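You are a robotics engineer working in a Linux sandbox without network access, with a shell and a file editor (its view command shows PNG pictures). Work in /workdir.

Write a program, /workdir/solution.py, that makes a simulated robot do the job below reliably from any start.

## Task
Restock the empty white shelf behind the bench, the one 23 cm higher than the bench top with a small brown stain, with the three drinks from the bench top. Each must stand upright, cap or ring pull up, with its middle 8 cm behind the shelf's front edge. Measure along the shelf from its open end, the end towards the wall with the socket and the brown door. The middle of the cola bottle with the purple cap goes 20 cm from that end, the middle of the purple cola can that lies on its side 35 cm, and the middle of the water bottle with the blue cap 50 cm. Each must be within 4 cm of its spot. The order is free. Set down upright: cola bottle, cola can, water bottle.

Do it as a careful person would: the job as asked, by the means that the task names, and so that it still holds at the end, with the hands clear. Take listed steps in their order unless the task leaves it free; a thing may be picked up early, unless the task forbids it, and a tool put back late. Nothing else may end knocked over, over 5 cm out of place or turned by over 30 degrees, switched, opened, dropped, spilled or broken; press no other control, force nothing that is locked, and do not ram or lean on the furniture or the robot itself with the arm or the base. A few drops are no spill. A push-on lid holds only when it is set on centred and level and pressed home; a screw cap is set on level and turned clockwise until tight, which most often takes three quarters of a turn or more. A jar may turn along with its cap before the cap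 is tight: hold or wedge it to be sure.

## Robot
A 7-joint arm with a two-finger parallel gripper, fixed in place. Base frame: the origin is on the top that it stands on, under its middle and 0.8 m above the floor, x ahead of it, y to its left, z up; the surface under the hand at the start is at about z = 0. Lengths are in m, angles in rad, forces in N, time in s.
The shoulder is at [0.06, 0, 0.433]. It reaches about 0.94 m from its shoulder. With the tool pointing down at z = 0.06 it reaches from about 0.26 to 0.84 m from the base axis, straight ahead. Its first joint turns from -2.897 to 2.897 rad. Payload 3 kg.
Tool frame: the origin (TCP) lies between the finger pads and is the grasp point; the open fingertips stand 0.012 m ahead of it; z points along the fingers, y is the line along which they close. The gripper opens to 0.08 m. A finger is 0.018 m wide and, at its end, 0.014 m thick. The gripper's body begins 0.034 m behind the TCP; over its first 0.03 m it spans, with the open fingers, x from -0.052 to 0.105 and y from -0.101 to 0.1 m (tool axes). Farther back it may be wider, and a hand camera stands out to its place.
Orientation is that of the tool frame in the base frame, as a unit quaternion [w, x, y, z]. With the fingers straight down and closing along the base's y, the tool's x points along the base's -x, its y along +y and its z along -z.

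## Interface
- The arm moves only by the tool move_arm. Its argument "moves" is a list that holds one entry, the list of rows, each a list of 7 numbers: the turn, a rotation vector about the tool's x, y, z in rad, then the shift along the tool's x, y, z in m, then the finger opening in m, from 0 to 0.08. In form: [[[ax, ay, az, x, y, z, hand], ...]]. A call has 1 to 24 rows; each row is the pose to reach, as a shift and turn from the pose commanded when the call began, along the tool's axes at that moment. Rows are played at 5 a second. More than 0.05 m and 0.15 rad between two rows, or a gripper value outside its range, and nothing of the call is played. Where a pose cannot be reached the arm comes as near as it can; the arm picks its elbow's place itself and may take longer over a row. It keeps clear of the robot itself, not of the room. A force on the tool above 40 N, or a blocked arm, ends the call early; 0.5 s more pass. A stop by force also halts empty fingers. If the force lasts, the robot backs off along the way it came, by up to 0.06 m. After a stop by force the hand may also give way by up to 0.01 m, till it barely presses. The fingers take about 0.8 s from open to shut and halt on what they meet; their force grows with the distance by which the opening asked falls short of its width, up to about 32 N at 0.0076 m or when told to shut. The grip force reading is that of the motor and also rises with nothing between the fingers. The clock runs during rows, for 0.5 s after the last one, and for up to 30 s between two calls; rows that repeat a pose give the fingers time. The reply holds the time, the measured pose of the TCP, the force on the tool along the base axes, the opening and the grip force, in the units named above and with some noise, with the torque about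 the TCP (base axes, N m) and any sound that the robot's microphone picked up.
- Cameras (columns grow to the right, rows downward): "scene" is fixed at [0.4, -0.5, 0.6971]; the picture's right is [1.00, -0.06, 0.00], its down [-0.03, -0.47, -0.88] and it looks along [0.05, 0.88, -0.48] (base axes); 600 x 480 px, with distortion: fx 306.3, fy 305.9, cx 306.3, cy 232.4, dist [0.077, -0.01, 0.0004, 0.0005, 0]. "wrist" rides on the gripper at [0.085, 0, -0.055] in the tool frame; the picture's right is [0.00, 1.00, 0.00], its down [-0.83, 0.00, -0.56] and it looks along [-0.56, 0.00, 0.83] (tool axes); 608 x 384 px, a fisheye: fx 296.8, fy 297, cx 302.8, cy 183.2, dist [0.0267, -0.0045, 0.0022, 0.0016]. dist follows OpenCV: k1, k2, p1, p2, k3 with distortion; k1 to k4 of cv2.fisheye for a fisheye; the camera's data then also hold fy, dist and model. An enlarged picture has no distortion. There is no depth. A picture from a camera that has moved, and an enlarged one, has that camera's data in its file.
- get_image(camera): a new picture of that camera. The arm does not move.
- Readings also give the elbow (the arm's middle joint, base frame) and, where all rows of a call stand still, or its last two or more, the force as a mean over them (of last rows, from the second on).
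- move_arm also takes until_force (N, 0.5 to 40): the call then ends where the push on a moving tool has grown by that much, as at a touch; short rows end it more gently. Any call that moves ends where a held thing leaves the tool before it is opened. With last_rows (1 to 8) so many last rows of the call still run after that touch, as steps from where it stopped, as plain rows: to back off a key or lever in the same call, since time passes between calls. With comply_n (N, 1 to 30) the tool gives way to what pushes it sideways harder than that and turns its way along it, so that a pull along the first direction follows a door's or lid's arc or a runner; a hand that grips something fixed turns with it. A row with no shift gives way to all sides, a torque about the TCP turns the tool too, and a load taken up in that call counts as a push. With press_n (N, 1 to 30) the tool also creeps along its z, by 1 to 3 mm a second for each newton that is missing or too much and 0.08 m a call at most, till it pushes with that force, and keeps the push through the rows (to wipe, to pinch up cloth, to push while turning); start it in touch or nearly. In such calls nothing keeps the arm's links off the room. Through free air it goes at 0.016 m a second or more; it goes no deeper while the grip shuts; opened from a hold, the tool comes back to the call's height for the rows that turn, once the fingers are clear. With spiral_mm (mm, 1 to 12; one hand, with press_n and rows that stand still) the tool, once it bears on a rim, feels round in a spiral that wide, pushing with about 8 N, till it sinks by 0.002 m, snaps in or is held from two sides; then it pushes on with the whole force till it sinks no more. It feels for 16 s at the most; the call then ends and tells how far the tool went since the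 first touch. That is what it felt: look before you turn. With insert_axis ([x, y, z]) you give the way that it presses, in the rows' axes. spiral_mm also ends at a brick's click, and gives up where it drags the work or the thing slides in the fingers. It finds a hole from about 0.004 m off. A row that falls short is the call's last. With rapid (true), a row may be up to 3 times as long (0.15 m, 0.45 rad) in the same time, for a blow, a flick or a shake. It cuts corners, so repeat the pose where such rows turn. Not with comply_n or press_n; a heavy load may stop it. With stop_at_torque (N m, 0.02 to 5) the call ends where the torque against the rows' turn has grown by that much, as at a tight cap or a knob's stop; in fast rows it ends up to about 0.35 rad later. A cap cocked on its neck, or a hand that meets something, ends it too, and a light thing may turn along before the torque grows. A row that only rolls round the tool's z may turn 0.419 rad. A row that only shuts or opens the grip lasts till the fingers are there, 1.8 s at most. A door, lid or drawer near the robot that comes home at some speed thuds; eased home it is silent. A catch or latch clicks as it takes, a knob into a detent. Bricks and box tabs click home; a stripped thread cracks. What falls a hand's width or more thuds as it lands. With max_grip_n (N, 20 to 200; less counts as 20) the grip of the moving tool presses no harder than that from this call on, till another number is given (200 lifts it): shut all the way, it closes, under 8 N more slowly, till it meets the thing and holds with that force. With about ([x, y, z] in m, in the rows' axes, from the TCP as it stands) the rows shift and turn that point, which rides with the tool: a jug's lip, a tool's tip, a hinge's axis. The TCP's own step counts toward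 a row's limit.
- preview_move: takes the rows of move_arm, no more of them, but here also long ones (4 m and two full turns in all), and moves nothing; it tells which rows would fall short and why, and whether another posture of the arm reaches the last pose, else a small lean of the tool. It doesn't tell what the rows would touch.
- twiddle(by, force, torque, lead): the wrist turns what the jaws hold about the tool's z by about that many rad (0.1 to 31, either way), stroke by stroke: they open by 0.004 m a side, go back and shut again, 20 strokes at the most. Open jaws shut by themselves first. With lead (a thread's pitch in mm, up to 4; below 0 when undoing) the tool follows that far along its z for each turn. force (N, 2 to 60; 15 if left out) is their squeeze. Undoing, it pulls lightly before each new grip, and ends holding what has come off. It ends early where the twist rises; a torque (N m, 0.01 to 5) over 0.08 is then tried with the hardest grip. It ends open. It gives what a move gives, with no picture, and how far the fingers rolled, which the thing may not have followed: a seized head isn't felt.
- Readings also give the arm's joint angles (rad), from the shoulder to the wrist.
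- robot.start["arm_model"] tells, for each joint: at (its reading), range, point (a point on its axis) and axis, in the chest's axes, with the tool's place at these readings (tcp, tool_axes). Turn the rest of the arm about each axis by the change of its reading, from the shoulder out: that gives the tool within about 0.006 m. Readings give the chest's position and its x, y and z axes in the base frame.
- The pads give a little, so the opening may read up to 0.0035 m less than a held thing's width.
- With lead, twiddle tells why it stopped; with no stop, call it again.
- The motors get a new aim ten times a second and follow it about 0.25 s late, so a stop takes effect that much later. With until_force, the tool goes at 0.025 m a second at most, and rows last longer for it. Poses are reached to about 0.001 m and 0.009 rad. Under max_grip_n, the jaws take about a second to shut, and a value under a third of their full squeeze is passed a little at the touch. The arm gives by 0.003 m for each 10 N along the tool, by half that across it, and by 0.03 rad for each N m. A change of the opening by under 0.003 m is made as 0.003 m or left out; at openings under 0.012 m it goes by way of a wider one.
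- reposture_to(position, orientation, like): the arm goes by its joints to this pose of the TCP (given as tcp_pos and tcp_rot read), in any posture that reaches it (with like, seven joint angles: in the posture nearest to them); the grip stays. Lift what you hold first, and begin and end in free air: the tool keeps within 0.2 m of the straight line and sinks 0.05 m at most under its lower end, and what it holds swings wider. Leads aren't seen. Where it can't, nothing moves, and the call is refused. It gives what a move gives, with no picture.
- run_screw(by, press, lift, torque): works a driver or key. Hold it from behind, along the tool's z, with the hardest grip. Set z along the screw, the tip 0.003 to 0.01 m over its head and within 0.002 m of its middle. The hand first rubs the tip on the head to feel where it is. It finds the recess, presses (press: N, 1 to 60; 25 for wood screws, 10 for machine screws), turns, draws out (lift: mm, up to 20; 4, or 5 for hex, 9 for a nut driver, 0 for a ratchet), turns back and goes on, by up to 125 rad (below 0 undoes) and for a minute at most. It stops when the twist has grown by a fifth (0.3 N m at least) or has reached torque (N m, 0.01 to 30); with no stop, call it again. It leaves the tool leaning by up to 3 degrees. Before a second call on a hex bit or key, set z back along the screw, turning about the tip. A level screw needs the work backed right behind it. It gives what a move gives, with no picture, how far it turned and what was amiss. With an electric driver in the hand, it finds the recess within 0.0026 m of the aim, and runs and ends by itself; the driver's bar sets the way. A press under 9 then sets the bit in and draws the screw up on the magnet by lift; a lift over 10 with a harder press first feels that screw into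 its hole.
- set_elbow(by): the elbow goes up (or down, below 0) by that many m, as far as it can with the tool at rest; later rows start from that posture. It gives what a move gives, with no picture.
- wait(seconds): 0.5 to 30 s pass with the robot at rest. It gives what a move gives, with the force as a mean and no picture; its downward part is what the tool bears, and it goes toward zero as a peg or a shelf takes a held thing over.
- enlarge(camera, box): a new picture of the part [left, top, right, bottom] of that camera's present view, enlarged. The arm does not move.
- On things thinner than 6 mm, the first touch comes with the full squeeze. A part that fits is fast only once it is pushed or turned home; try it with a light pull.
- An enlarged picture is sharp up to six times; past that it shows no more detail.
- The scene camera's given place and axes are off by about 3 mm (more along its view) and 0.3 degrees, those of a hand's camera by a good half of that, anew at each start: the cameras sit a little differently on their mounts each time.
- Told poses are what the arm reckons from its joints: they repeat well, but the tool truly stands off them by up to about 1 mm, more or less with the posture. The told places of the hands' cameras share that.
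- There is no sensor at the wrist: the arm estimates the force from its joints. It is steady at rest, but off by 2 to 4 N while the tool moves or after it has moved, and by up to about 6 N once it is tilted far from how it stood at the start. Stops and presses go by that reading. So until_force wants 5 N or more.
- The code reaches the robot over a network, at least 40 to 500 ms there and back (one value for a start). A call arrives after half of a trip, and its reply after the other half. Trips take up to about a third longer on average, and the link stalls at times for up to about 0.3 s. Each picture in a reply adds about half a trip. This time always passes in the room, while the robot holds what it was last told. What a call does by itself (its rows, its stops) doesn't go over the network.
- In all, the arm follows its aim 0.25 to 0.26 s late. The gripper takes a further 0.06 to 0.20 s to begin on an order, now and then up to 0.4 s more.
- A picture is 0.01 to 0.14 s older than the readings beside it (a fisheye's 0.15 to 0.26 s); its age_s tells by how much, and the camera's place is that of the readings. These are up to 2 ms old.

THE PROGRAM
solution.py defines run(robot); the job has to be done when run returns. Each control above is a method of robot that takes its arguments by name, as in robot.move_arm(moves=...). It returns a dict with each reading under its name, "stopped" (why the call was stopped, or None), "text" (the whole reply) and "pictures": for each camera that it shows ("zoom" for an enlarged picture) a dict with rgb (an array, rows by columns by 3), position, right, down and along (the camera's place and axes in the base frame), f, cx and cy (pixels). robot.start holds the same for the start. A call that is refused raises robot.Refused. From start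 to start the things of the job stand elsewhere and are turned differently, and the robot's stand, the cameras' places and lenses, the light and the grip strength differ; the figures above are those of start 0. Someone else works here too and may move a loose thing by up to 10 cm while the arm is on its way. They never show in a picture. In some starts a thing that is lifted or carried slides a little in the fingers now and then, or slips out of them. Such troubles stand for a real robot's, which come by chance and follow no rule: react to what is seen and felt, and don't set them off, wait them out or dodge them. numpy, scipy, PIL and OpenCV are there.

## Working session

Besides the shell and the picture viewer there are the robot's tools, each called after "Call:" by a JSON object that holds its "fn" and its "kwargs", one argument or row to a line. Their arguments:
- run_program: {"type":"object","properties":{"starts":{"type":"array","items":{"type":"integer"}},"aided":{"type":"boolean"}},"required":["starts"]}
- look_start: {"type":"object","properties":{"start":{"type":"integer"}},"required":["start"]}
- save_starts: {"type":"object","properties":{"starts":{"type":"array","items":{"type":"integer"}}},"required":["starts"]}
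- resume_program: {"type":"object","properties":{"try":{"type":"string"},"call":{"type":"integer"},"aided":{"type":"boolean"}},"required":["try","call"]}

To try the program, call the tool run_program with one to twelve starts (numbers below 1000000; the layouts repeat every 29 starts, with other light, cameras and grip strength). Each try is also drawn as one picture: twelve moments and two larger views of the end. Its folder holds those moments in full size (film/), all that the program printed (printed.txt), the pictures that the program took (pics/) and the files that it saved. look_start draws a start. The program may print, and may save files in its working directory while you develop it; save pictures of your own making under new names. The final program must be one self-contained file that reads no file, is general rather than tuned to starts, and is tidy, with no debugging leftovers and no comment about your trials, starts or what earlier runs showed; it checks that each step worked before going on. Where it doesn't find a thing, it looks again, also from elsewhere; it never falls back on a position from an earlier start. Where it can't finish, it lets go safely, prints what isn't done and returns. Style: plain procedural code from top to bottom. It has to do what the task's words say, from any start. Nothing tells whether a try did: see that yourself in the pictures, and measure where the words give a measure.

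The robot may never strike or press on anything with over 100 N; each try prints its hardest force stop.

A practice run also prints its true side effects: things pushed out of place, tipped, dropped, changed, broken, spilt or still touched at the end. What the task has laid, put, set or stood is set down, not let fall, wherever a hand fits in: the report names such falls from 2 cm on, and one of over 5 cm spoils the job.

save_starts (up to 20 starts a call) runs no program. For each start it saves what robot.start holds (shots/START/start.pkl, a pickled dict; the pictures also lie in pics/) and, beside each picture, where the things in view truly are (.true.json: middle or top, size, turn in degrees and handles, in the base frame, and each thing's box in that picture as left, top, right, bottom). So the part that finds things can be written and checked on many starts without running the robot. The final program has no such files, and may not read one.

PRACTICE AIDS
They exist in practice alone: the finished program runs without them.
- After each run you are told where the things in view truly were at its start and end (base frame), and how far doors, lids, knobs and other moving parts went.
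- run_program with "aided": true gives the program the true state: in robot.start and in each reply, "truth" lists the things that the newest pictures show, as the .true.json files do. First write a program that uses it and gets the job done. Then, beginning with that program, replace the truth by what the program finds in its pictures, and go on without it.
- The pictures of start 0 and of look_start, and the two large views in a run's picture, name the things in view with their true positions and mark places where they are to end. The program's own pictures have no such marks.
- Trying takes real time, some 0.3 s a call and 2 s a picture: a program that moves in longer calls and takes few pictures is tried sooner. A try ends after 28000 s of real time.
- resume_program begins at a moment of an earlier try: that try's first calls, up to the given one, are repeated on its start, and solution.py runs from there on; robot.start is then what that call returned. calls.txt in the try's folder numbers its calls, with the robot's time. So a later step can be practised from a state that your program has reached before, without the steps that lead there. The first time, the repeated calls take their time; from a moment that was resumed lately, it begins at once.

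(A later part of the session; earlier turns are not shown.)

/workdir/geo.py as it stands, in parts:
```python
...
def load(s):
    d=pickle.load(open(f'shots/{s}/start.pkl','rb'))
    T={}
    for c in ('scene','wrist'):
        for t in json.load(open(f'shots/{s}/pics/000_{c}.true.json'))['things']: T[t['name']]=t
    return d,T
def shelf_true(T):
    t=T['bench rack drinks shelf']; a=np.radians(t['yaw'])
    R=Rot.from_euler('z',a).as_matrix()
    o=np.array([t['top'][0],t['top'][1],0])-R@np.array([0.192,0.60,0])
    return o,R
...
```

View /workdir/pics/a.png

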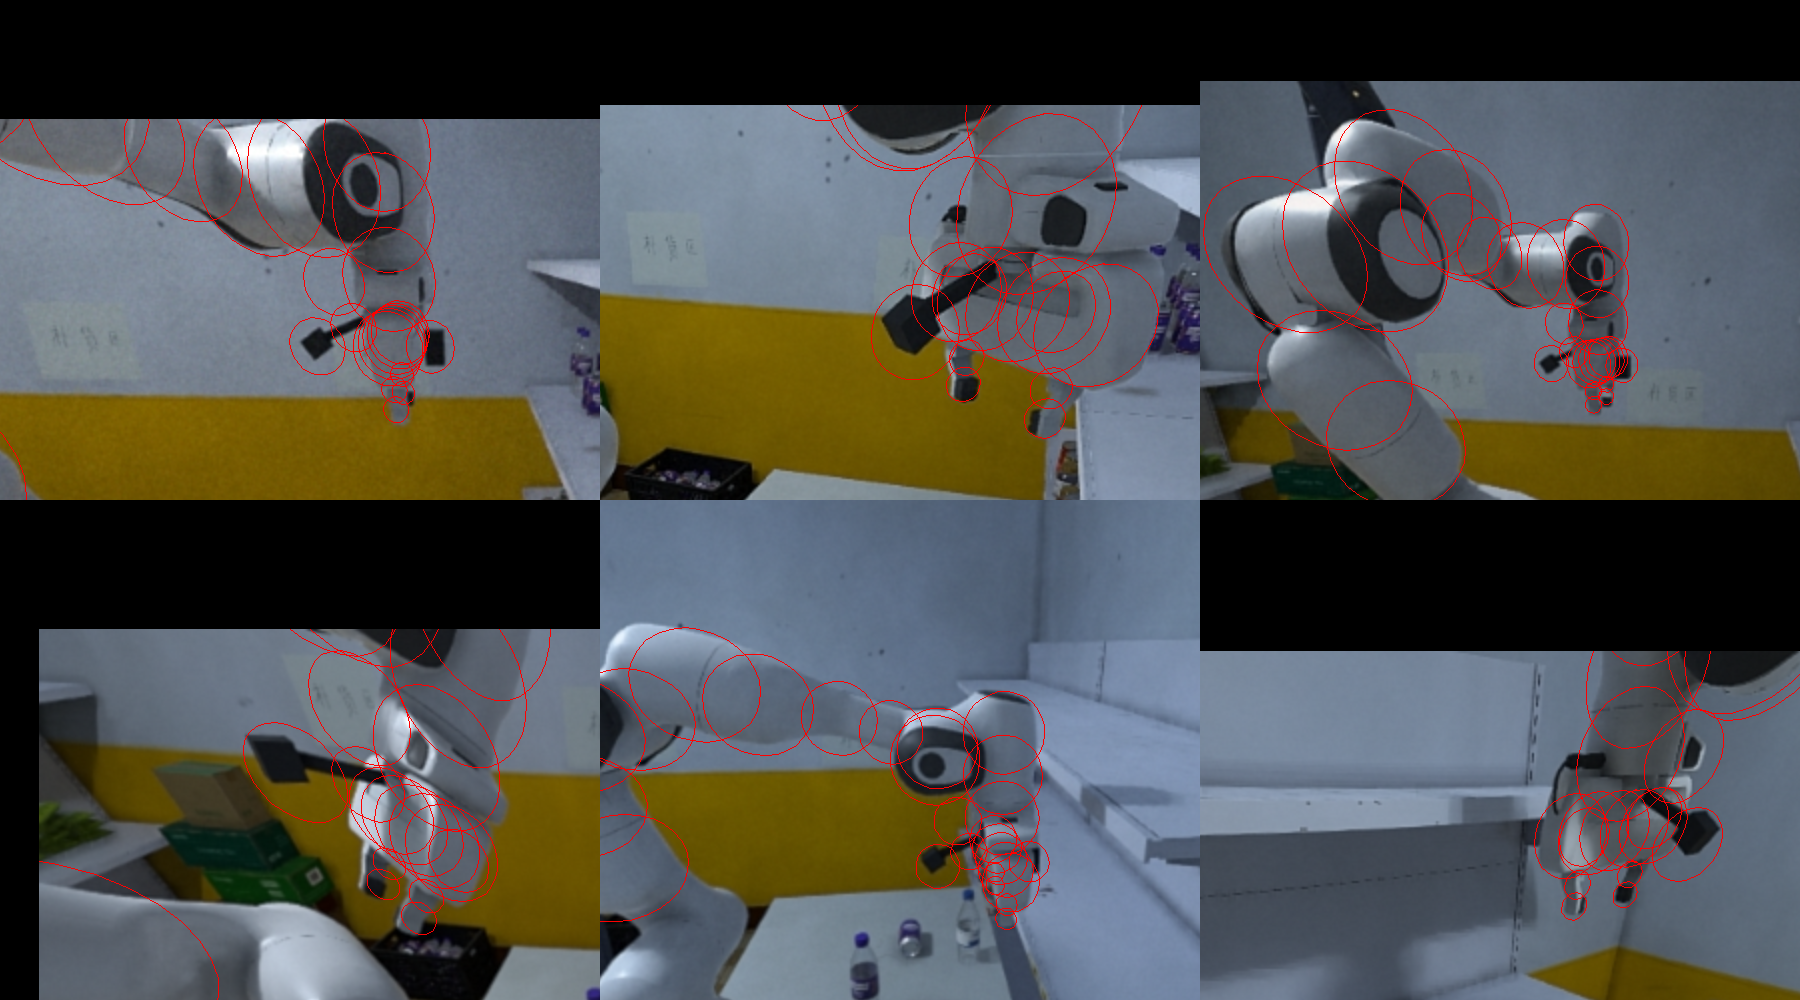

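```bash
cd /workdir; cat > p0_head.py <<'E'
"""Restock the empty shelf with the cola bottle, the cola can and the water bottle."""
import cv2
import numpy as np
from scipy.spatial.transform import Rotation

UP = np.array([0.0, 0.0, 1.0])
OPEN = 0.08

SHELF_TOP = 0.23
SPOT_DEPTH = 0.08
DRINKS = {
    "cola bottle": {"spot": 0.20, "height": 0.229, "radius": 0.0325, "cap": 0.016},
    "cola can": {"spot": 0.35, "height": 0.115, "radius": 0.033, "cap": 0.0},
    "water bottle": {"spot": 0.50, "height": 0.217, "radius": 0.032, "cap": 0.013},
}
E
cat > p1_arm.py <<'E'


# ---------------------------------------------------------------- geometry

def unit(v):
    v = np.asarray(v, float)
    return v / (np.linalg.norm(v, axis=-1, keepdims=True) + 1e-12)


def heading(angle):
    return np.array([np.cos(angle), np.sin(angle), 0.0])


def axes_from(z, x):
    """Tool axes (columns) with the fingers along z and the camera side towards x."""
    z = unit(z)
    x = unit(x - z * np.dot(x, z))
    return np.stack([x, np.cross(z, x), z], axis=1)


def angle_between(a, b):
    return np.degrees(np.arccos(np.clip(np.sum(unit(a) * unit(b), axis=-1), -1, 1)))


def rod_distance(points, a, b):
    t = np.clip((points - a) @ (b - a) / np.dot(b - a, b - a), 0, 1)
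    return np.linalg.norm(points - a - t[..., None] * (b - a), axis=-1)


def box_distance(points, low, high):
    out = np.maximum(np.asarray(low) - points, points - np.asarray(high))
    return np.linalg.norm(np.maximum(out, 0), axis=-1) + np.minimum(out.max(axis=-1), 0)


# ---------------------------------------------------------------- arm model

def read_arm(start):
    model, chest = start["arm_model"], np.array(start["chest position"])
    low, high = np.array(model["range"]).T
    return {"at": np.array(model["at"]), "low": low, "high": high,
            "point": np.array(model["point"]) + chest, "axis": unit(model["axis"]),
            "tcp": np.array(model["tcp"]) + chest,
            "tool": Rotation.from_matrix(np.array(model["tool_axes"]).T).as_matrix()}


def forward(arm, joints):
    """Tool place, tool axes, joint points and joint axes for each row of joint angles."""
    joints = np.atleast_2d(joints)
    turn, shift = np.tile(np.eye(3), (len(joints), 1, 1)), np.zeros((len(joints), 3))
    points, axes = [], []
    for j in range(7):
        points.append(turn @ arm["point"][j] + shift)
        axes.append(turn @ arm["axis"][j])
        cross = np.cross(np.eye(3), arm["axis"][j])
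        angle = (joints[:, j] - arm["at"][j])[:, None, None]
        turn = turn @ (np.eye(3) + np.sin(angle) * cross + (1 - np.cos(angle)) * (cross @ cross))
        shift = points[-1] - turn @ arm["point"][j]
    return turn @ arm["tcp"] + shift, turn @ arm["tool"], np.stack(points, 1), np.stack(axes, 1)


def inverse(arm, place, tool, seeds, rounds=30):
    """Joint angles near each seed that reach the pose, and which of them do."""
    joints = np.array(seeds, float)
    for _ in range(rounds):
        at, axes_now, points, axes = forward(arm, joints)
        twist = Rotation.from_matrix(tool @ axes_now.transpose(0, 2, 1)).as_rotvec()
        error = np.hstack([place - at, 0.3 * twist])
        jac = np.concatenate([np.cross(axes, at[:, None] - points), 0.3 * axes], axis=2)
        normal = jac.transpose(0, 2, 1) @ jac + 2e-4 * np.eye(6)
        step = (jac @ np.linalg.solve(normal, error[..., None]))[..., 0]
        step *= np.minimum(1, 0.6 / (np.abs(step).max(axis=1, keepdims=True) + 1e-9))
        joints = np.clip(joints + step, arm["low"] + 0.08, arm["high"] - 0.08)
    return joints, np.linalg.norm(error, axis=1) < 1.5e-3


# Balls (x, y, z, radius in tool axes) that cover the wrist, the hand and its camera.
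HAND_BALLS = np.array(
    [(0, 0, -0.242, 0.052), (0, 0, -0.187, 0.052), (0, 0, -0.13, 0.05),
     (0, -0.06, -0.125, 0.034), (0, 0.055, -0.115, 0.025), (0.088, 0, -0.058, 0.026),
     (0.045, 0, -0.078, 0.02), (-0.035, 0, -0.06, 0.026)]
    + [(0, y, -0.067, 0.034) for y in (-0.074, -0.037, 0, 0.037, 0.074)]
    + [(0, y, z, 0.014) for y in (-0.048, 0.048) for z in (-0.022, 0)])
ARM_BALLS = 10


def body_balls(arm, joints, load):
    """Centres and radii of balls that cover the arm, the hand and what it holds."""
    at, tool, points, axes = forward(arm, joints)
    shoulder, elbow, wrist = points[:, 1], points[:, 3], points[:, 4]
    upper, hinge, fore, side = axes[:, 2], axes[:, 3], axes[:, 4], axes[:, 5]
    links = [(shoulder + 0.13 * upper, 0.07), (shoulder + 0.23 * upper, 0.068),
             (elbow + 0.055 * hinge, 0.068), (elbow - 0.055 * hinge, 0.068),
             (wrist - 0.29 * fore, 0.068), (wrist - 0.21 * fore, 0.062),
             (wrist - 0.14 * fore + 0.07 * side, 0.05), (wrist - 0.07 * fore + 0.085 * side, 0.045),
             (wrist + 0.075 * side, 0.058), (wrist, 0.058)]
    riding = np.vstack([HAND_BALLS, np.reshape(load, (-1, 4))])
    centres = np.concatenate([np.stack([c for c, _ in links], axis=1),
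                              at[:, None] + riding[:, :3] @ tool.transpose(0, 2, 1)], axis=1)
    return centres, np.concatenate([[r for _, r in links], riding[:, 3]])


def drink_ends(name, pose):
    """Ends of the rod that, with the drink's radius, covers it."""
    size = DRINKS[name]
    return (pose["foot"] + pose["axis"] * 0.02,
            pose["foot"] + pose["axis"] * (size["height"] - 0.02))


def clearances(state, joints, floor, load=(), ignore=None):
    """Free distance around every ball; floor is the height kept clear above the bench."""
    centres, radii = body_balls(state["arm"], joints, load)
    free = centres[..., 2] - floor
    if state["shelf"] is not None:
        local = (centres - state["shelf"]["corner"]) @ state["shelf"]["axes"]
        for low, high in RACK_BOXES:
            free = np.minimum(free, box_distance(local, low, high))
    for name, pose in state["poses"].items():
        if name != ignore:
            free = np.minimum(free, rod_distance(centres, *drink_ends(name, pose)) - DRINKS[name]["radius"])
    free = np.minimum(free, box_distance(centres, *STAND_BOX))
    free = np.minimum(free, rod_distance(centres, *POST_ROD) - 0.04)
    shoulder = state["arm"]["point"][1]
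    own = rod_distance(centres[:, 6:], shoulder * [1, 1, 0], shoulder) - 0.12
    free[:, 6:] = np.minimum(free[:, 6:], own)
    apart = np.linalg.norm(centres[:, ARM_BALLS + 3:, None] - centres[:, None, :7], axis=-1) - radii[:7]
    free[:, ARM_BALLS + 3:] = np.minimum(free[:, ARM_BALLS + 3:], apart.min(axis=2))
    return free - radii


# The rack in its own axes (into it, along it from the open end, up): shelf, shelf above, bracket, back.
RACK_BOXES = [((0, 0, 0.19), (0.4, 3, SHELF_TOP + 0.005)), ((0, 0, 0.635), (0.4, 3, 0.675)),
              ((0.1, 0, 0.55), (0.4, 0.03, 0.65)), ((0.37, -3, -1), (1, 3, 3))]
STAND_BOX = ((-0.23, -0.14, -0.1), (0.17, 0.21, 0.105))
POST_ROD = (np.array([-0.16, 0.15, 0.0]), np.array([-0.16, 0.15, 1.5]))
E
cat > t2.py <<'E'
from geo import load,shelf_true
import time
exec(open('p0_head.py').read()+open('p1_arm.py').read())
def mkstate(s):
    d,T=load(s);o,R=shelf_true(T)
    poses={}
    for n in DRINKS:
        t=T[n];ax=Rotation.from_euler('ZX',[t['yaw'],t['tilt']],degrees=True).apply(UP)
        poses[n]={'foot':np.array(t['centre'])-ax*t['size'][2]/2,'axis':ax}
    return {'arm':read_arm(d),'shelf':{'corner':o,'axes':R},'poses':poses},d
if __name__=='__main__':
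  rng=np.random.default_rng(0)
  for s in range(29):
    st,d=mkstate(s);arm=st['arm'];out=[]
    for n in ('cola bottle','water bottle'):
      for pitch,h,flip in ((40,0.21,1),(40,0.21,-1),(0,0.13,1)):
        yaws=np.repeat(np.arange(0,360,15),8)
        tools=np.array([axes_from(heading(np.radians(y))*np.cos(np.radians(pitch))-UP*np.sin(np.radians(pitch)),UP*flip) for y in yaws])
        seeds=rng.uniform(arm['low'],arm['high'],(len(yaws),7));seeds[:,:4]=[0.5,0,0,2]+rng.normal(0,0.4,(len(yaws),4))
        Q,ok=inverse(arm,st['poses'][n]['foot']+h*UP,tools,seeds)
        c=clearances(st,Q,0.0,ignore=n).min(1);m=np.minimum(Q-arm['low'],arm['high']-Q).min(1)
        good=ok&(c>0.025)&(m>0.2)
        out.append(len(set(yaws[good])))
    print(s,out)
E
time python3 t2.py
```

```text
0 [20, 16, 9, 23, 16, 6]
1 [2, 0, 9, 8, 5, 2]
2 [22, 16, 17, 7, 4, 3]
3 [16, 14, 13, 3, 1, 4]
4 [20, 12, 15, 9, 7, 3]
5 [16, 13, 17, 9, 4, 6]
6 [20, 16, 17, 1, 1, 0]
7 [12, 11, 6, 9, 9, 2]
8 [15, 13, 16, 16, 12, 3]
9 [22, 16, 9, 19, 10, 3]
10 [21, 16, 12, 9, 6, 2]
11 [22, 15, 6, 11, 5, 5]
12 [16, 9, 6, 4, 0, 4]
13 [1, 0, 4, 22, 17, 11]
14 [16, 13, 14, 1, 0, 1]
15 [23, 16, 12, 7, 3, 4]
16 [23, 15, 4, 22, 18, 7]
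17 [0, 0, 2, 9, 9, 6]
18 [22, 15, 13, 13, 9, 3]
19 [6, 6, 5, 7, 4, 7]
20 [12, 11, 9, 22, 14, 15]
21 [22, 17, 9, 22, 16, 4]
22 [19, 8, 6, 5, 3, 3]
23 [22, 13, 4, 22, 14, 7]
24 [15, 15, 9, 23, 15, 6]
25 [22, 11, 8, 19, 13, 9]
26 [23, 15, 7, 9, 3, 3]
27 [22, 15, 4, 3, 1, 6]
28 [15, 13, 12, 7, 2, 4]
real	0m8.432s
user	0m8.407s
sys	0m0.100s
```

```bash
cd /workdir; cat > p2_move.py <<'E'


# ---------------------------------------------------------------- motion

def note(state, reply):
    """Keep the newest readings."""
    w, x, y, z = reply["tcp_rot"]
    state.update(at=np.array(reply["tcp_pos"], float), tool=Rotation.from_quat([x, y, z, w]).as_matrix(),
                 joints=np.array(reply["joint angles"], float), width=reply["gripper_width"],
                 force=np.array(reply["ft_force"], float), stopped=reply["stopped"])
    log(state, reply)


def glide(robot, state, place, tool=None, step=0.025, **options):
    """Move the tool in a straight line; tells whether it went all the way."""
    tool = state["tool"] if tool is None else tool
    while True:
        shift = state["tool"].T @ (place - state["at"])
        turn = Rotation.from_matrix(state["tool"].T @ tool).as_rotvec()
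        count = int(max(1, np.ceil(np.linalg.norm(shift) / step), np.ceil(np.linalg.norm(turn) / 0.08)))
        rows = [[*(turn * k / count).tolist(), *(shift * k / count).tolist(), state["hand"]]
                for k in range(1, min(count, 24) + 1)]
        before = state["at"]
        note(state, robot.move_arm(moves=[rows], **options))
        if state["stopped"] or count <= 24 or np.linalg.norm(state["at"] - before) < step:
            return not state["stopped"] and np.linalg.norm(state["at"] - place) < 0.01


def set_hand(robot, state, opening):
    state["hand"] = float(opening)
    note(state, robot.move_arm(moves=[[[0, 0, 0, 0, 0, 0, state["hand"]]] * 3]))


def path_faults(state, joints, floor, load, upright):
    """For each posture, what is wrong with it: too near things or joint limits, or a tilted load."""
    arm = state["arm"]
    faults = [30 * np.maximum(0, 0.05 - clearances(state, joints, floor, load)),
              4 * np.maximum(0, 0.25 - np.minimum(joints - arm["low"], arm["high"] - joints))]
    if upright is not None:
        faults.append(2 * (forward(arm, joints)[1] @ upright - UP))
    return np.hstack(faults)


def relax_path(state, path, floor, load, upright):
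    """Pull a joint path short and push it clear of things, with its ends fixed."""
    inner = len(path) - 2
    spring = np.kron(2 * np.eye(inner) - np.eye(inner, k=1) - np.eye(inner, k=-1), np.eye(7)) * 4
    nudges = np.vstack([np.zeros(7), 1e-3 * np.eye(7)])

    def cost(p):
        return 4 * np.sum(np.diff(p, axis=0) ** 2) + np.sum(path_faults(state, p[1:-1], floor, load, upright) ** 2)

    best, damping = cost(path), 1.0
    for _ in range(25):
        faults = path_faults(state, (path[1:-1, None] + nudges).reshape(-1, 7), floor, load, upright)
        faults = faults.reshape(inner, 8, -1)
        slopes = (faults[:, 1:] - faults[:, :1]) / 1e-3
        pull = 4 * (2 * path[1:-1] - path[:-2] - path[2:]) + np.einsum("ijk,ik->ij", slopes, faults[:, 0])
        normal = spring + damping * np.eye(7 * inner)
        for i in range(inner):
            normal[7 * i:7 * i + 7, 7 * i:7 * i + 7] += slopes[i] @ slopes[i].T
        trial = path.copy()
        trial[1:-1] -= np.linalg.solve(normal, pull.ravel()).reshape(inner, 7)
        trial = np.clip(trial, state["arm"]["low"], state["arm"]["high"])
        value = cost(trial)
        if value >= best:
            damping *= 5
            continue
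        path, gain, best, damping = trial, best - value, value, damping / 3
        if gain < 0.002:
            break
    return path


def leg_is_clear(state, a, b, floor, load, upright, margin):
    joints = np.linspace(a, b, int(np.abs(b - a).max() / 0.04) + 2)
    if upright is not None and angle_between(forward(state["arm"], joints)[1] @ upright, UP).max() > 20:
        return False
    return clearances(state, joints, floor, load).min() > margin


def plan_path(state, start, goal, floor, load=(), upright=None):
    """Postures to pass through, each a straight joint move from the last; None if there is no way."""
    margin = min(0.025, clearances(state, [start, goal], floor, load).min() - 0.008)
    if margin < 0:
        floor, margin = floor + margin, min(0, margin) + 0.0
        margin = min(0.0, clearances(state, [start, goal], floor, load).min() - 0.004)
    rng = np.random.default_rng(0)
    bow = np.sin(np.linspace(0, np.pi, 17))[:, None]
    for attempt in range(10):
        path = np.linspace(start, goal, 17) + bow * rng.normal(0, 0.6, 7) * (attempt > 0)
        if attempt or not leg_is_clear(state, start, goal, floor, load, upright, margin):
            path = relax_path(state, path, floor, load, upright)
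        stops = [0]
        while stops[-1] < len(path) - 1:
            here = path[stops[-1]]
            onward = next((k for k in range(len(path) - 1, stops[-1], -1)
                           if (np.abs(path[k] - here).max() < 0.9 or k == stops[-1] + 1)
                           and leg_is_clear(state, here, path[k], floor, load, upright, margin)), None)
            if onward is None:
                break
            stops.append(onward)
        else:
            return path[stops[1:]]
    return None


def follow(robot, state, path, least_width=0.0):
    """Go through the postures of a path; ends early on a stop or when the fingers lose their hold."""
    for joints in path:
        at, tool = forward(state["arm"], joints)[:2]
        x, y, z, w = Rotation.from_matrix(tool[0]).as_quat().tolist()
        try:
            note(state, robot.reposture_to(position=at[0].tolist(), orientation=[w, x, y, z], like=joints.tolist()))
        except robot.Refused as e:
            print("DBG refused", e)
            return False
        print("DBG dev", np.round(np.abs(state["joints"] - joints).max(), 2), np.round(joints, 2))
        if state["stopped"] or state["width"] < least_width:
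            return False
    return True
E
cat > p9_exp.py <<'E'

def tpose(t):
    ax=Rotation.from_euler('ZX',[t['yaw'],t['tilt']],degrees=True).apply(UP)
    return {'foot':np.array(t['centre'])-ax*t['size'][2]/2,'axis':ax}
def log(state,r):
    s=''
    for t in r.get('truth',[]):
        state['truth'][t['name']]=t
        if t['name']==state.get('job'): s=f"{t['centre']} y{t['yaw']} t{t['tilt']} rel {np.round(state['tool'].T@(np.array(t['centre'])-state['at']),3)}"
    print(r['time_s'],r['tcp_pos'],'w',r['gripper_width'],r['finger_force'],'F',r['ft_force'],r['stopped'] or '',r.get('sound',''),s)
def refresh(state):
    for n in DRINKS: state['poses'][n]=tpose(state['truth'][n])
def candidates(state,places,tools,rng,k=6):
    arm=state['arm'];idx=np.repeat(np.arange(len(tools)),k)
    seeds=rng.uniform(arm['low'],arm['high'],(len(idx),7))
    seeds[:,:4]=[0,0,0,2]+rng.normal(0,0.4,(len(idx),4));seeds[:,0]+=np.arctan2(places[idx,1],places[idx,0])
    Q,ok=inverse(arm,places[idx],tools[idx],seeds)
    return Q[ok],idx[ok]
def pitched(yaw,pitch): return axes_from(heading(yaw)*np.cos(pitch)-UP*np.sin(pitch),UP)
def run(robot):
    state={'arm':read_arm(robot.start),'poses':{},'truth':{},'hand':OPEN};note(state,robot.start);arm=state['arm']
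    t=state['truth']['bench rack drinks shelf'];R=Rotation.from_euler('z',t['yaw'],degrees=True).as_matrix()
    state['shelf']={'corner':np.array([*t['top'][:2],0])-R@[0.192,0.6,0],'axes':R}
    syaw=np.radians(t['yaw']);rng=np.random.default_rng(0)
    refresh(state)
    for name in (sorted(('cola bottle','water bottle'),key=lambda n:np.hypot(*state['poses'][n]['foot'][:2]))+['cola can']):
        state['job']=name;refresh(state);pose=state['poses'][name];D=DRINKS[name];print('=====',name)
        if D['cap']:
            pitch=np.radians(PITCH);h=D['height']-GRIPD if PITCH>10 else 0.135;e=0 if PITCH>10 else 0.004
            tools=np.array([pitched(y,pitch) for y in np.radians(np.arange(0,360,10))])
        else:
            pitch=0;h=0.065;e=0.004;tools=np.array([axes_from(-UP,pose['axis'])]*30)
        places=pose['foot']+h*pose['axis']-e*tools[:,:,2]
        Q,idx=candidates(state,places,tools,rng)
        Qp,ok=inverse(arm,places[idx]-0.07*tools[idx][:,:,2]+0.03*UP,tools[idx],Q,8)
        Ql,ok2=inverse(arm,places[idx]+0.18*UP,tools[idx],Q,10)
        def quality(*Qs,**kw):
            return np.min([np.minimum(np.minimum(clearances(state,q,-0.02,**kw).min(1),0.045),0.1*np.minimum(q-arm['low'],arm['high']-q).min(1)) for q in Qs],axis=0)
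        g=np.where(ok&ok2,quality(Q,Qp,Ql,ignore=name),-1)
        spot=state['shelf']['corner']+R@[SPOT_DEPTH,D['spot'],SHELF_TOP]
        ptools=np.array([pitched(syaw+y,pitch) for y in np.radians(np.arange(-40,41,5))])
        pplaces=spot+h*UP-e*ptools[:,:,2]
        P,pidx=candidates(state,pplaces+0.02*UP,ptools,rng,12)
        back=unit(ptools[:,:,2]*[1,1,0])
        Pp,ok=inverse(arm,(pplaces+0.03*UP-0.16*back)[pidx],ptools[pidx],P,10)
        pg=np.where(ok,quality(P,Pp,ignore=name),-1)
        score=100*(g[:,None]+pg[None])-0.5*np.linalg.norm(Ql[:,None]-Pp[None],axis=2)-0.2*np.linalg.norm(Qp-state['joints'],axis=1)[:,None]
        i,j=np.unravel_index(np.argmax(score),score.shape);print('quality',g[i],pg[j],np.round(Q[i],2),np.round(P[j],2))
        path=plan_path(state,state['joints'],Qp[i],0.06 if not D['cap'] or PITCH<10 else 0.13)
        if path is None or not follow(robot,state,path): print('NO PATH');return
        r=robot.get_image(camera='wrist')
        for t in r['truth']: state['truth'][t['name']]=t
        old=pose;refresh(state);pose=state['poses'][name]
        if np.linalg.norm(old['foot']-pose['foot'])>0.005: print('MOVED',old,pose)
        tool=tools[idx[i]];place=pose['foot']+h*pose['axis']-e*tool[:,2]
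        glide(robot,state,place-0.06*tool[:,2],tool);glide(robot,state,place,tool,0.015)
        print('joints',state['joints'],np.round(Q[i],2))
        set_hand(robot,state,0)
        robot.get_image(camera='wrist')
        glide(robot,state,place+0.02*UP-0.005*R[:,0],tool,0.01)
        glide(robot,state,place+0.18*UP-0.02*R[:,0],tool)
        note(state,robot.wait(seconds=0.5))
        robot.get_image(camera='wrist')
        if state['width']<0.01: print('LOST');note(state,robot.wait(seconds=3));set_hand(robot,state,OPEN);robot.get_image(camera='scene');continue
        ax=tool.T@pose['axis'];foot=tool.T@(pose['foot']-place)
        load=np.array([[*(foot+ax*k),0.036] for k in np.linspace(0.025,D['height']-0.03,5)]);del state['poses'][name]
        path=plan_path(state,state['joints'],Pp[j],0.13,load,ax if D['cap'] else None)
        if path is None: print('NO PATH');return
        if not follow(robot,state,path,0.01): print('LOST');note(state,robot.wait(seconds=3));set_hand(robot,state,OPEN);robot.get_image(camera='scene');continue
        robot.get_image(camera='wrist');robot.get_image(camera='scene')
        tool=ptools[pidx[j]];place=pplaces[pidx[j]]
        glide(robot,state,place+0.03*UP,tool)
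        print('joints',state['joints'],np.round(P[j],2))
        glide(robot,state,place-0.006*UP,tool,0.002,until_force=6)
        set_hand(robot,state,OPEN)
        glide(robot,state,state['at']-0.05*tool[:,2],tool,0.015)
        glide(robot,state,place+0.03*UP-0.16*back[pidx[j]],tool)
        r=robot.get_image(camera='wrist')
        for t in r['truth']: state['truth'][t['name']]=t
PITCH=40;GRIPD=0.014
E
cat p0_head.py p1_arm.py p2_move.py p9_exp.py > solution.py
```

```text
(no output)
```

Call:
{"fn": "run_program", "kwargs": {
  "starts": [0],
  "aided": true
}}

```text
start 0: the program ran to its end; ended at 84 s after 62 calls; force stops 0; side effects: none; picture: runs/005_start0/film.png
truly, at the start (base frame, m): cola bottle middle [0.272, 0.312, 0.113], turned 110.0 degrees; bench rack drinks shelf top [0.812, 0.38, 0.23], turned 0.0 degrees; cola can middle [0.355, 0.607, 0.033], turned 0.0 degrees; water bottle middle [0.356, 0.488, 0.107], turned 177.0 degrees; bottle cap middle [0.272, 0.312, 0.221], turned 110.0 degrees; lid middle [0.356, 0.488, 0.21], turned 177.0 degrees
truly, at the end (base frame, m): cola bottle middle [0.7, -0.018, 0.343], turned 156.0 degrees; bench rack drinks shelf top [0.812, 0.38, 0.23], turned 0.0 degrees; cola can middle [0.701, 0.131, 0.288], turned 71.0 degrees; water bottle middle [0.7, 0.28, 0.337], turned 157.0 degrees; lid middle [0.7, 0.28, 0.44], turned 157.0 degrees; bottle cap middle [0.7, -0.018, 0.451], turned 156.0 degrees; spray bottle trigger middle [0.535, -0.153, 0.225], turned to -0.0 degrees (shut 0.0, open 20.0); kitchen scale middle [0.48, 0.04, 0.009], turned -90.0 degrees; kitchen scale tare button middle [0.394, -0.015, 0.019], slid to -0.0 (shut 0.0, open 0.002); spray bottle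 middle [0.535, -0.19, 0.135], turned -90.0 degrees; tasting cup middle [0.22, 0.07, 0.056], turned 0.0 degrees; rubber stamp middle [0.33, -0.07, 0.039], turned -90.0 degrees
truly, parts that move: kitchen scale tare button slides from 0 (shut) to 2 (open) mm: -0 at the start, -0 to -0 on the way, -0 at the end; spray bottle trigger turns from 0 (shut) to 20 (open) degrees: -0 at the start, -0 to -0 on the way, -0 at the end
0115366 [ 0.55  1.2   0.66  1.52 -0.96  0.77  0.05] [-0.03  0.4   0.36  2.27 -2.63  1.19 -0.36]
58.2 [0.4856, 0.481, 0.2568] w 0.08 0.1 F [1.5, 0.1, 0.0]   [0.355, 0.607, 0.033] y0.0 t90 rel [-0.269  0.045  0.093]
DBG dev 0.01 [ 0.75  0.46  0.19  1.98 -1.09  0.72 -0.64]
60.0 [0.3552, 0.5993, 0.1371] w 0.08 0.1 F [-0.4, -0.5, 0.6]   [0.355, 0.607, 0.033] y0.0 t90 rel [-0.008  0.     0.104]
DBG dev 0.02 [ 0.46  1.    0.77  1.65 -0.87  0.87  0.03]
61.1 [0.3546, 0.5992, 0.0963] w 0.08 0.0 F [1.0, 0.3, -0.5]   [0.355, 0.607, 0.033] y0.0 t90 rel [-0.007 -0.     0.063]
62.5 [0.3549, 0.6002, 0.0376] w 0.08 0.1 F [1.0, 0.2, -1.0]   [0.355, 0.607, 0.033] y0.0 t90 rel [-0.007 -0.     0.005]
joints [ 0.548  1.199  0.658  1.517 -0.953  0.778  0.044] [ 0.55  1.2   0.66  1.52 -0.96  0.77  0.05]
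64.2 [0.355, 0.5997, 0.0375] w 0.065 32.0 F [0.7, 0.9, -1.1]   [0.355, 0.607, 0.033] y0.0 t90 rel [-0.007 -0.     0.004]
65.6 [0.3501, 0.5995, 0.0572] w 0.065 31.6 F [1.1, 0.1, -5.4]   [0.35, 0.607, 0.052] y0.0 t90 rel [-0.007  0.     0.005]
67.6 [0.3347, 0.5987, 0.217] w 0.065 31.8 F [0.6, 0.1, -4.4]   [0.334, 0.606, 0.212] y0.0 t90 rel [-0.007  0.001  0.005]
68.7 [0.3347, 0.5989, 0.2167] w 0.065 31.4 F [0.5, 0.0, -4.4]   [0.334, 0.607, 0.212] y0.0 t89 rel [-0.008  0.001  0.005]
71.0 [0.5054, 0.3501, 0.2509] w 0.065 31.6 F [0.0, 1.3, -3.6]   [0.508, 0.354, 0.244] y45.0 t135 rel [-0.007 -0.001  0.005]
DBG dev 0.02 [ 0.21  0.43  0.69  2.25 -1.69  1.13 -0.12]
72.7 [0.539, 0.1578, 0.3248] w 0.065 31.9 F [1.1, 1.4, -2.4]   [0.544, 0.157, 0.318] y71.0 t180 rel [-0.007 -0.     0.005]
DBG dev 0.05 [ 0.06  0.1   0.5   2.7  -2.38  1.34 -0.28]
75.1 [0.6958, 0.1311, 0.3253] w 0.065 31.4 F [0.9, 0.0, -4.2]   [0.701, 0.131, 0.314] y71.0 t180 rel [-0.011 -0.001  0.005]
joints [-0.038  0.374  0.363  2.272 -2.625  1.169 -0.361] [-0.03  0.4   0.36  2.27 -2.63  1.19 -0.36]
79.1 [0.6957, 0.1315, 0.2988] w 0.065 32.5 F [0.5, 1.6, -3.9] stopped in row 17: the force on the tool changed by as much as was asked; the commanded pose now lies on the row's line, as far along as the tool got  [0.701, 0.131, 0.288] y71.0 t180 rel [-0.011 -0.     0.005]
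80.5 [0.6957, 0.1314, 0.2988] w 0.08 0.1 F [0.5, 1.0, -0.1]   [0.701, 0.131, 0.288] y71.0 t180 rel [-0.011 -0.001  0.005]
81.9 [0.646, 0.1402, 0.2986] w 0.08 0.0 F [2.4, 1.5, -0.6]   [0.701, 0.131, 0.288] y71.0 t180 rel [-0.011 -0.     0.056]
83.5 [0.5389, 0.1581, 0.3253] w 0.08 0.1 F [1.7, 0.6, 0.8]   [0.701, 0.131, 0.288] y71.0 t180 rel [-0.037 -0.001  0.164]
```

```bash
cd /workdir; head -c 6500 runs/005_start0/printed.txt | grep -v DBG | cut -c1-200; cat > mk.py <<'E'
import cv2,glob,numpy as np,sys
def sheet(files,out='pics/a.png',nc=3,scale=1.0,h=None):
    ims=[cv2.imread(x) if isinstance(x,str) else x for x in files]
    for im,f in zip(ims,files):
        if isinstance(f,str): cv2.putText(im,f.replace('runs/','').replace('pics/','')[:-4],(3,14),0,0.45,(0,255,255),1)
    H=h or max(i.shape[0] for i in ims);W=max(i.shape[1] for i in ims)
    ims=[i if i.shape[0]<=H else cv2.resize(i,None,fx=H/i.shape[0],fy=H/i.shape[0]) for i in ims]
    ims=[cv2.copyMakeBorder(i,0,H-i.shape[0],0,W-i.shape[1],0) for i in ims]
    while len(ims)%nc: ims.append(ims[0]*0)
    m=np.vstack([np.hstack(ims[i:i+nc]) for i in range(0,len(ims),nc)])
    cv2.imwrite(out,cv2.resize(m,None,fx=scale,fy=scale,interpolation=cv2.INTER_AREA))
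if __name__=='__main__': sheet(sys.argv[1:],h=384)
E
python3 mk.py $(ls runs/005_start0/pics/*wrist.png | tail -n +2)
```

```text
0.0 [0.3177, 0.2692, 0.5375] w 0.08 0.0 F [0.0, 0.0, 0.0]   
===== cola bottle
quality 0.045 0.0280740553659592 [ 1.07  0.23  0.19  2.47 -0.82  1.18 -0.38] [ 0.34  0.05 -0.45  2.28 -0.56 -0.07 -2.59]
2.1 [0.2823, 0.3333, 0.3854] w 0.08 0.0 F [1.8, -0.1, -0.3]   [0.272, 0.312, 0.113] y110.0 t0 rel [-0.095  0.115  0.229]
3.6 [0.2372, 0.3532, 0.2898] w 0.08 0.2 F [0.7, 0.2, -0.9]   [0.272, 0.312, 0.113] y110.0 t0 rel [-0.1    0.     0.155]
4.8 [0.2433, 0.3468, 0.2534] w 0.08 0.1 F [0.0, 1.7, -0.7]   [0.272, 0.312, 0.113] y110.0 t0 rel [-0.079  0.001  0.124]
6.2 [0.2715, 0.3123, 0.2147] w 0.08 0.0 F [-1.0, 0.2, 0.0]   [0.272, 0.312, 0.113] y110.0 t0 rel [-0.078 -0.     0.066]
joints [ 1.065  0.234  0.199  2.468 -0.817  1.185 -0.379] [ 1.07  0.23  0.19  2.47 -0.82  1.18 -0.38]
8.2 [0.2714, 0.3124, 0.2149] w 0.0303 31.9 F [-1.0, 0.3, 0.0]   [0.272, 0.312, 0.113] y110.0 t0 rel [-0.078 -0.001  0.066]
9.7 [0.2668, 0.3112, 0.2354] w 0.0303 32.1 F [0.6, 0.6, -1.5]   [0.267, 0.311, 0.133] y111.0 t0 rel [-0.078 -0.     0.066]
11.7 [0.2517, 0.3117, 0.3945] w 0.0303 32.3 F [-0.8, 1.1, -1.1]   [0.252, 0.311, 0.293] y110.0 t0 rel [-0.077  0.     0.066]
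12.8 [0.2518, 0.3119, 0.3945] w 0.0303 31.6 F [-0.7, 1.0, -1.0]   [0.252, 0.311, 0.293] y110.0 t0 rel [-0.077  0.     0.066]
15.1 [0.5184, 0.1513, 0.4354] w 0.0303 31.8 F [-0.2, 0.8, 0.3]   [0.506, 0.162, 0.335] y137.0 t10 rel [-0.078 -0.     0.066]
16.6 [0.5412, -0.006, 0.4747] w 0.0303 32.1 F [1.3, 0.8, 1.4]   [0.542, -0.005, 0.373] y155.0 t0 rel [-0.077 -0.001  0.066]
19.1 [0.6998, -0.0195, 0.4748] w 0.0303 32.0 F [0.1, 1.1, -1.2]   [0.701, -0.019, 0.373] y155.0 t0 rel [-0.077 -0.001  0.066]
joints [ 0.517  0.035 -0.621  2.283 -0.49  -0.051 -2.651] [ 0.34  0.05 -0.45  2.28 -0.56 -0.07 -2.59]
23.4 [0.699, -0.0196, 0.4449] w 0.0303 31.8 F [1.1, -0.1, 0.9] stopped in row 18: the force on the tool changed by as much as was asked; the commanded pose now lies on the row's line, as far along as 
25.2 [0.6997, -0.0196, 0.4451] w 0.0796 0.2 F [1.9, -0.8, -0.1]   [0.7, -0.018, 0.343] y156.0 t0 rel [-0.078 -0.002  0.066]
26.6 [0.662, -0.0163, 0.4774] w 0.0796 0.0 F [0.1, -0.4, -0.3]   [0.7, -0.018, 0.343] y156.0 t0 rel [-0.079 -0.002  0.116]
28.2 [0.5394, -0.0066, 0.475] w 0.0796 0.0 F [1.7, 0.8, -0.7]   [0.7, -0.018, 0.343] y156.0 t0 rel [ 0.002 -0.002  0.208]
===== water bottle
quality 0.045 0.03642897288651701 [ 1.34  0.41 -0.25  2.24 -1.91  0.51 -0.57] [ 0.88  0.24 -0.52  1.99 -0.99  0.24 -1.84]
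30.7 [0.4206, 0.3774, 0.3298] w 0.0796 0.0 F [0.4, -0.3, 0.8]   [0.356, 0.488, 0.107] y177.0 t0 rel [-0.188 -0.13   0.118]
32.1 [0.3056, 0.4697, 0.2787] w 0.0796 0.1 F [0.9, -1.0, 0.4]   [0.356, 0.488, 0.107] y177.0 t0 rel [-0.097 -0.     0.152]
33.3 [0.3126, 0.4727, 0.2416] w 0.0796 0.0 F [0.6, -1.2, 0.2]   [0.356, 0.488, 0.107] y177.0 t0 rel [-0.073  0.     0.122]
34.7 [0.3566, 0.4872, 0.2032] w 0.0796 0.2 F [0.0, -0.1, 0.2]   [0.356, 0.488, 0.107] y177.0 t0 rel [-0.074 -0.001  0.062]
joints [ 1.295  0.41  -0.211  2.243 -1.908  0.518 -0.585] [ 1.34  0.41 -0.25  2.24 -1.91  0.51 -0.57]
36.3 [0.3563, 0.487, 0.2032] w 0.0309 32.1 F [0.1, 0.0, 0.5]   [0.356, 0.488, 0.107] y177.0 t0 rel [-0.074 -0.001  0.062]
37.8 [0.3507, 0.4887, 0.224] w 0.0309 31.9 F [1.1, 0.0, 0.7]   [0.35, 0.49, 0.127] y177.0 t0 rel [-0.074 -0.001  0.062]
39.8 [0.3349, 0.4877, 0.3832] w 0.0309 32.1 F [0.4, -1.0, 0.2]   [0.335, 0.488, 0.286] y177.0 t0 rel [-0.075 -0.001  0.062]
40.9 [0.3351, 0.4878, 0.3831] w 0.0309 31.8 F [0.5, -1.0, 0.2]   [0.335, 0.488, 0.286] y177.0 t1 rel [-0.075 -0.     0.062]
43.3 [0.5394, 0.2811, 0.4627] w 0.0309 31.9 F [1.4, 0.0, 0.0]   [0.539, 0.281, 0.366] y157.0 t0 rel [-0.074 -0.     0.062]
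45.8 [0.6995, 0.2794, 0.463] w 0.0309 31.6 F [0.4, 0.1, -0.5]   [0.7, 0.281, 0.366] y156.0 t1 rel [-0.074 -0.001  0.063]
joints [ 0.97   0.23  -0.62   1.991 -0.932  0.236 -1.878] [ 0.88  0.24 -0.52  1.99 -0.99  0.24 -1.84]
50.3 [0.7003, 0.2794, 0.4337] w 0.0309 32.2 F [1.3, 1.3, 0.8] stopped in row 19: the force on the tool changed by as much as was asked; the commanded pose now lies on the row's line, as far along as t
52.8 [0.701, 0.2785, 0.4335] w 0.08 0.1 F [1.2, 1.3, 0.3]   [0.7, 0.28, 0.337] y157.0 t0 rel [-0.075 -0.002  0.061]
54.2 [0.6624, 0.2781, 0.4657] w 0.08 0.0 F [1.7, -0.7, 0.0]   [0.7, 0.28, 0.337] y157.0 t0 rel [-0.075 -0.001  0.111]
55.9 [0.5405, 0.2796, 0.4637] w 0.08 0.0 F [1.2, -0.4, 0.0]   [0.7, 0.28, 0.337] y157.0 t0 rel [ 0.005 -0.     0.204]
===== cola can
quality 0.04299999999999578 0.019000000000115366 [ 0.55  1.2   0.66  1.52 -0.96  0.77  0.05] [-0.03  0.4   0.36  2.27 -2.63  1.19 -0.36]
58.2 [0.4856, 0.481, 0.2568] w 0.08 0.1 F [1.5, 0.1, 0.0]   [0.355, 0.607, 0.033] y0.0 t90 rel [-0.269  0.045  0.093]
60.0 [0.3552, 0.5993, 0.1371] w 0.08 0.1 F [-0.4, -0.5, 0.6]   [0.355, 0.607, 0.033] y0.0 t90 rel [-0.008  0.     0.104]
61.1 [0.3546, 0.5992, 0.0963] w 0.08 0.0 F [1.0, 0.3, -0.5]   [0.355, 0.607, 0.033] y0.0 t90 rel [-0.007 -0.     0.063]
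62.5 [0.3549, 0.6002, 0.0376] w 0.08 0.1 F [1.0, 0.2, -1.0]   [0.355, 0.607, 0.033] y0.0 t90 rel [-0.007 -0.     0.005]
joints [ 0.548  1.199  0.658  1.517 -0.953  0.778  0.044] [ 0.55  1.2   0.66  1.52 -0.96  0.77  0.05]
64.2 [0.355, 0.5997, 0.0375] w 0.065 32.0 F [0.7, 0.9, -1.1]   [0.355, 0.607, 0.033] y0.0 t90 rel [-0.007 -0.     0.004]
65.6 [0.3501, 0.5995, 0.0572] w 0.065 31.6 F [1.1, 0.1, -5.4]   [0.35, 0.607, 0.052] y0.0 t90 rel [-0.007  0.     0.005]
67.6 [0.3347, 0.5987, 0.217] w 0.065 31.8 F [0.6, 0.1, -4.4]   [0.334, 0.606, 0.212] y0.0 t90 rel [-0.007  0.001  0.005]
68.7 [0.3347, 0.5989, 0.2167] w 0.065 31.4 F [0.5, 0.0, -4.4]   [0.334, 0.607, 0.212] y0.0 t89 rel [-0.008  0.001  0.005]
71.0 [0.5054, 0.3501, 0.2509] w 0.065 31.6 F [0.0, 1.3, -3.6]   [0.508, 0.354, 0.244] y45.0 t135 rel [-0.007 -0.001  0.005]
```

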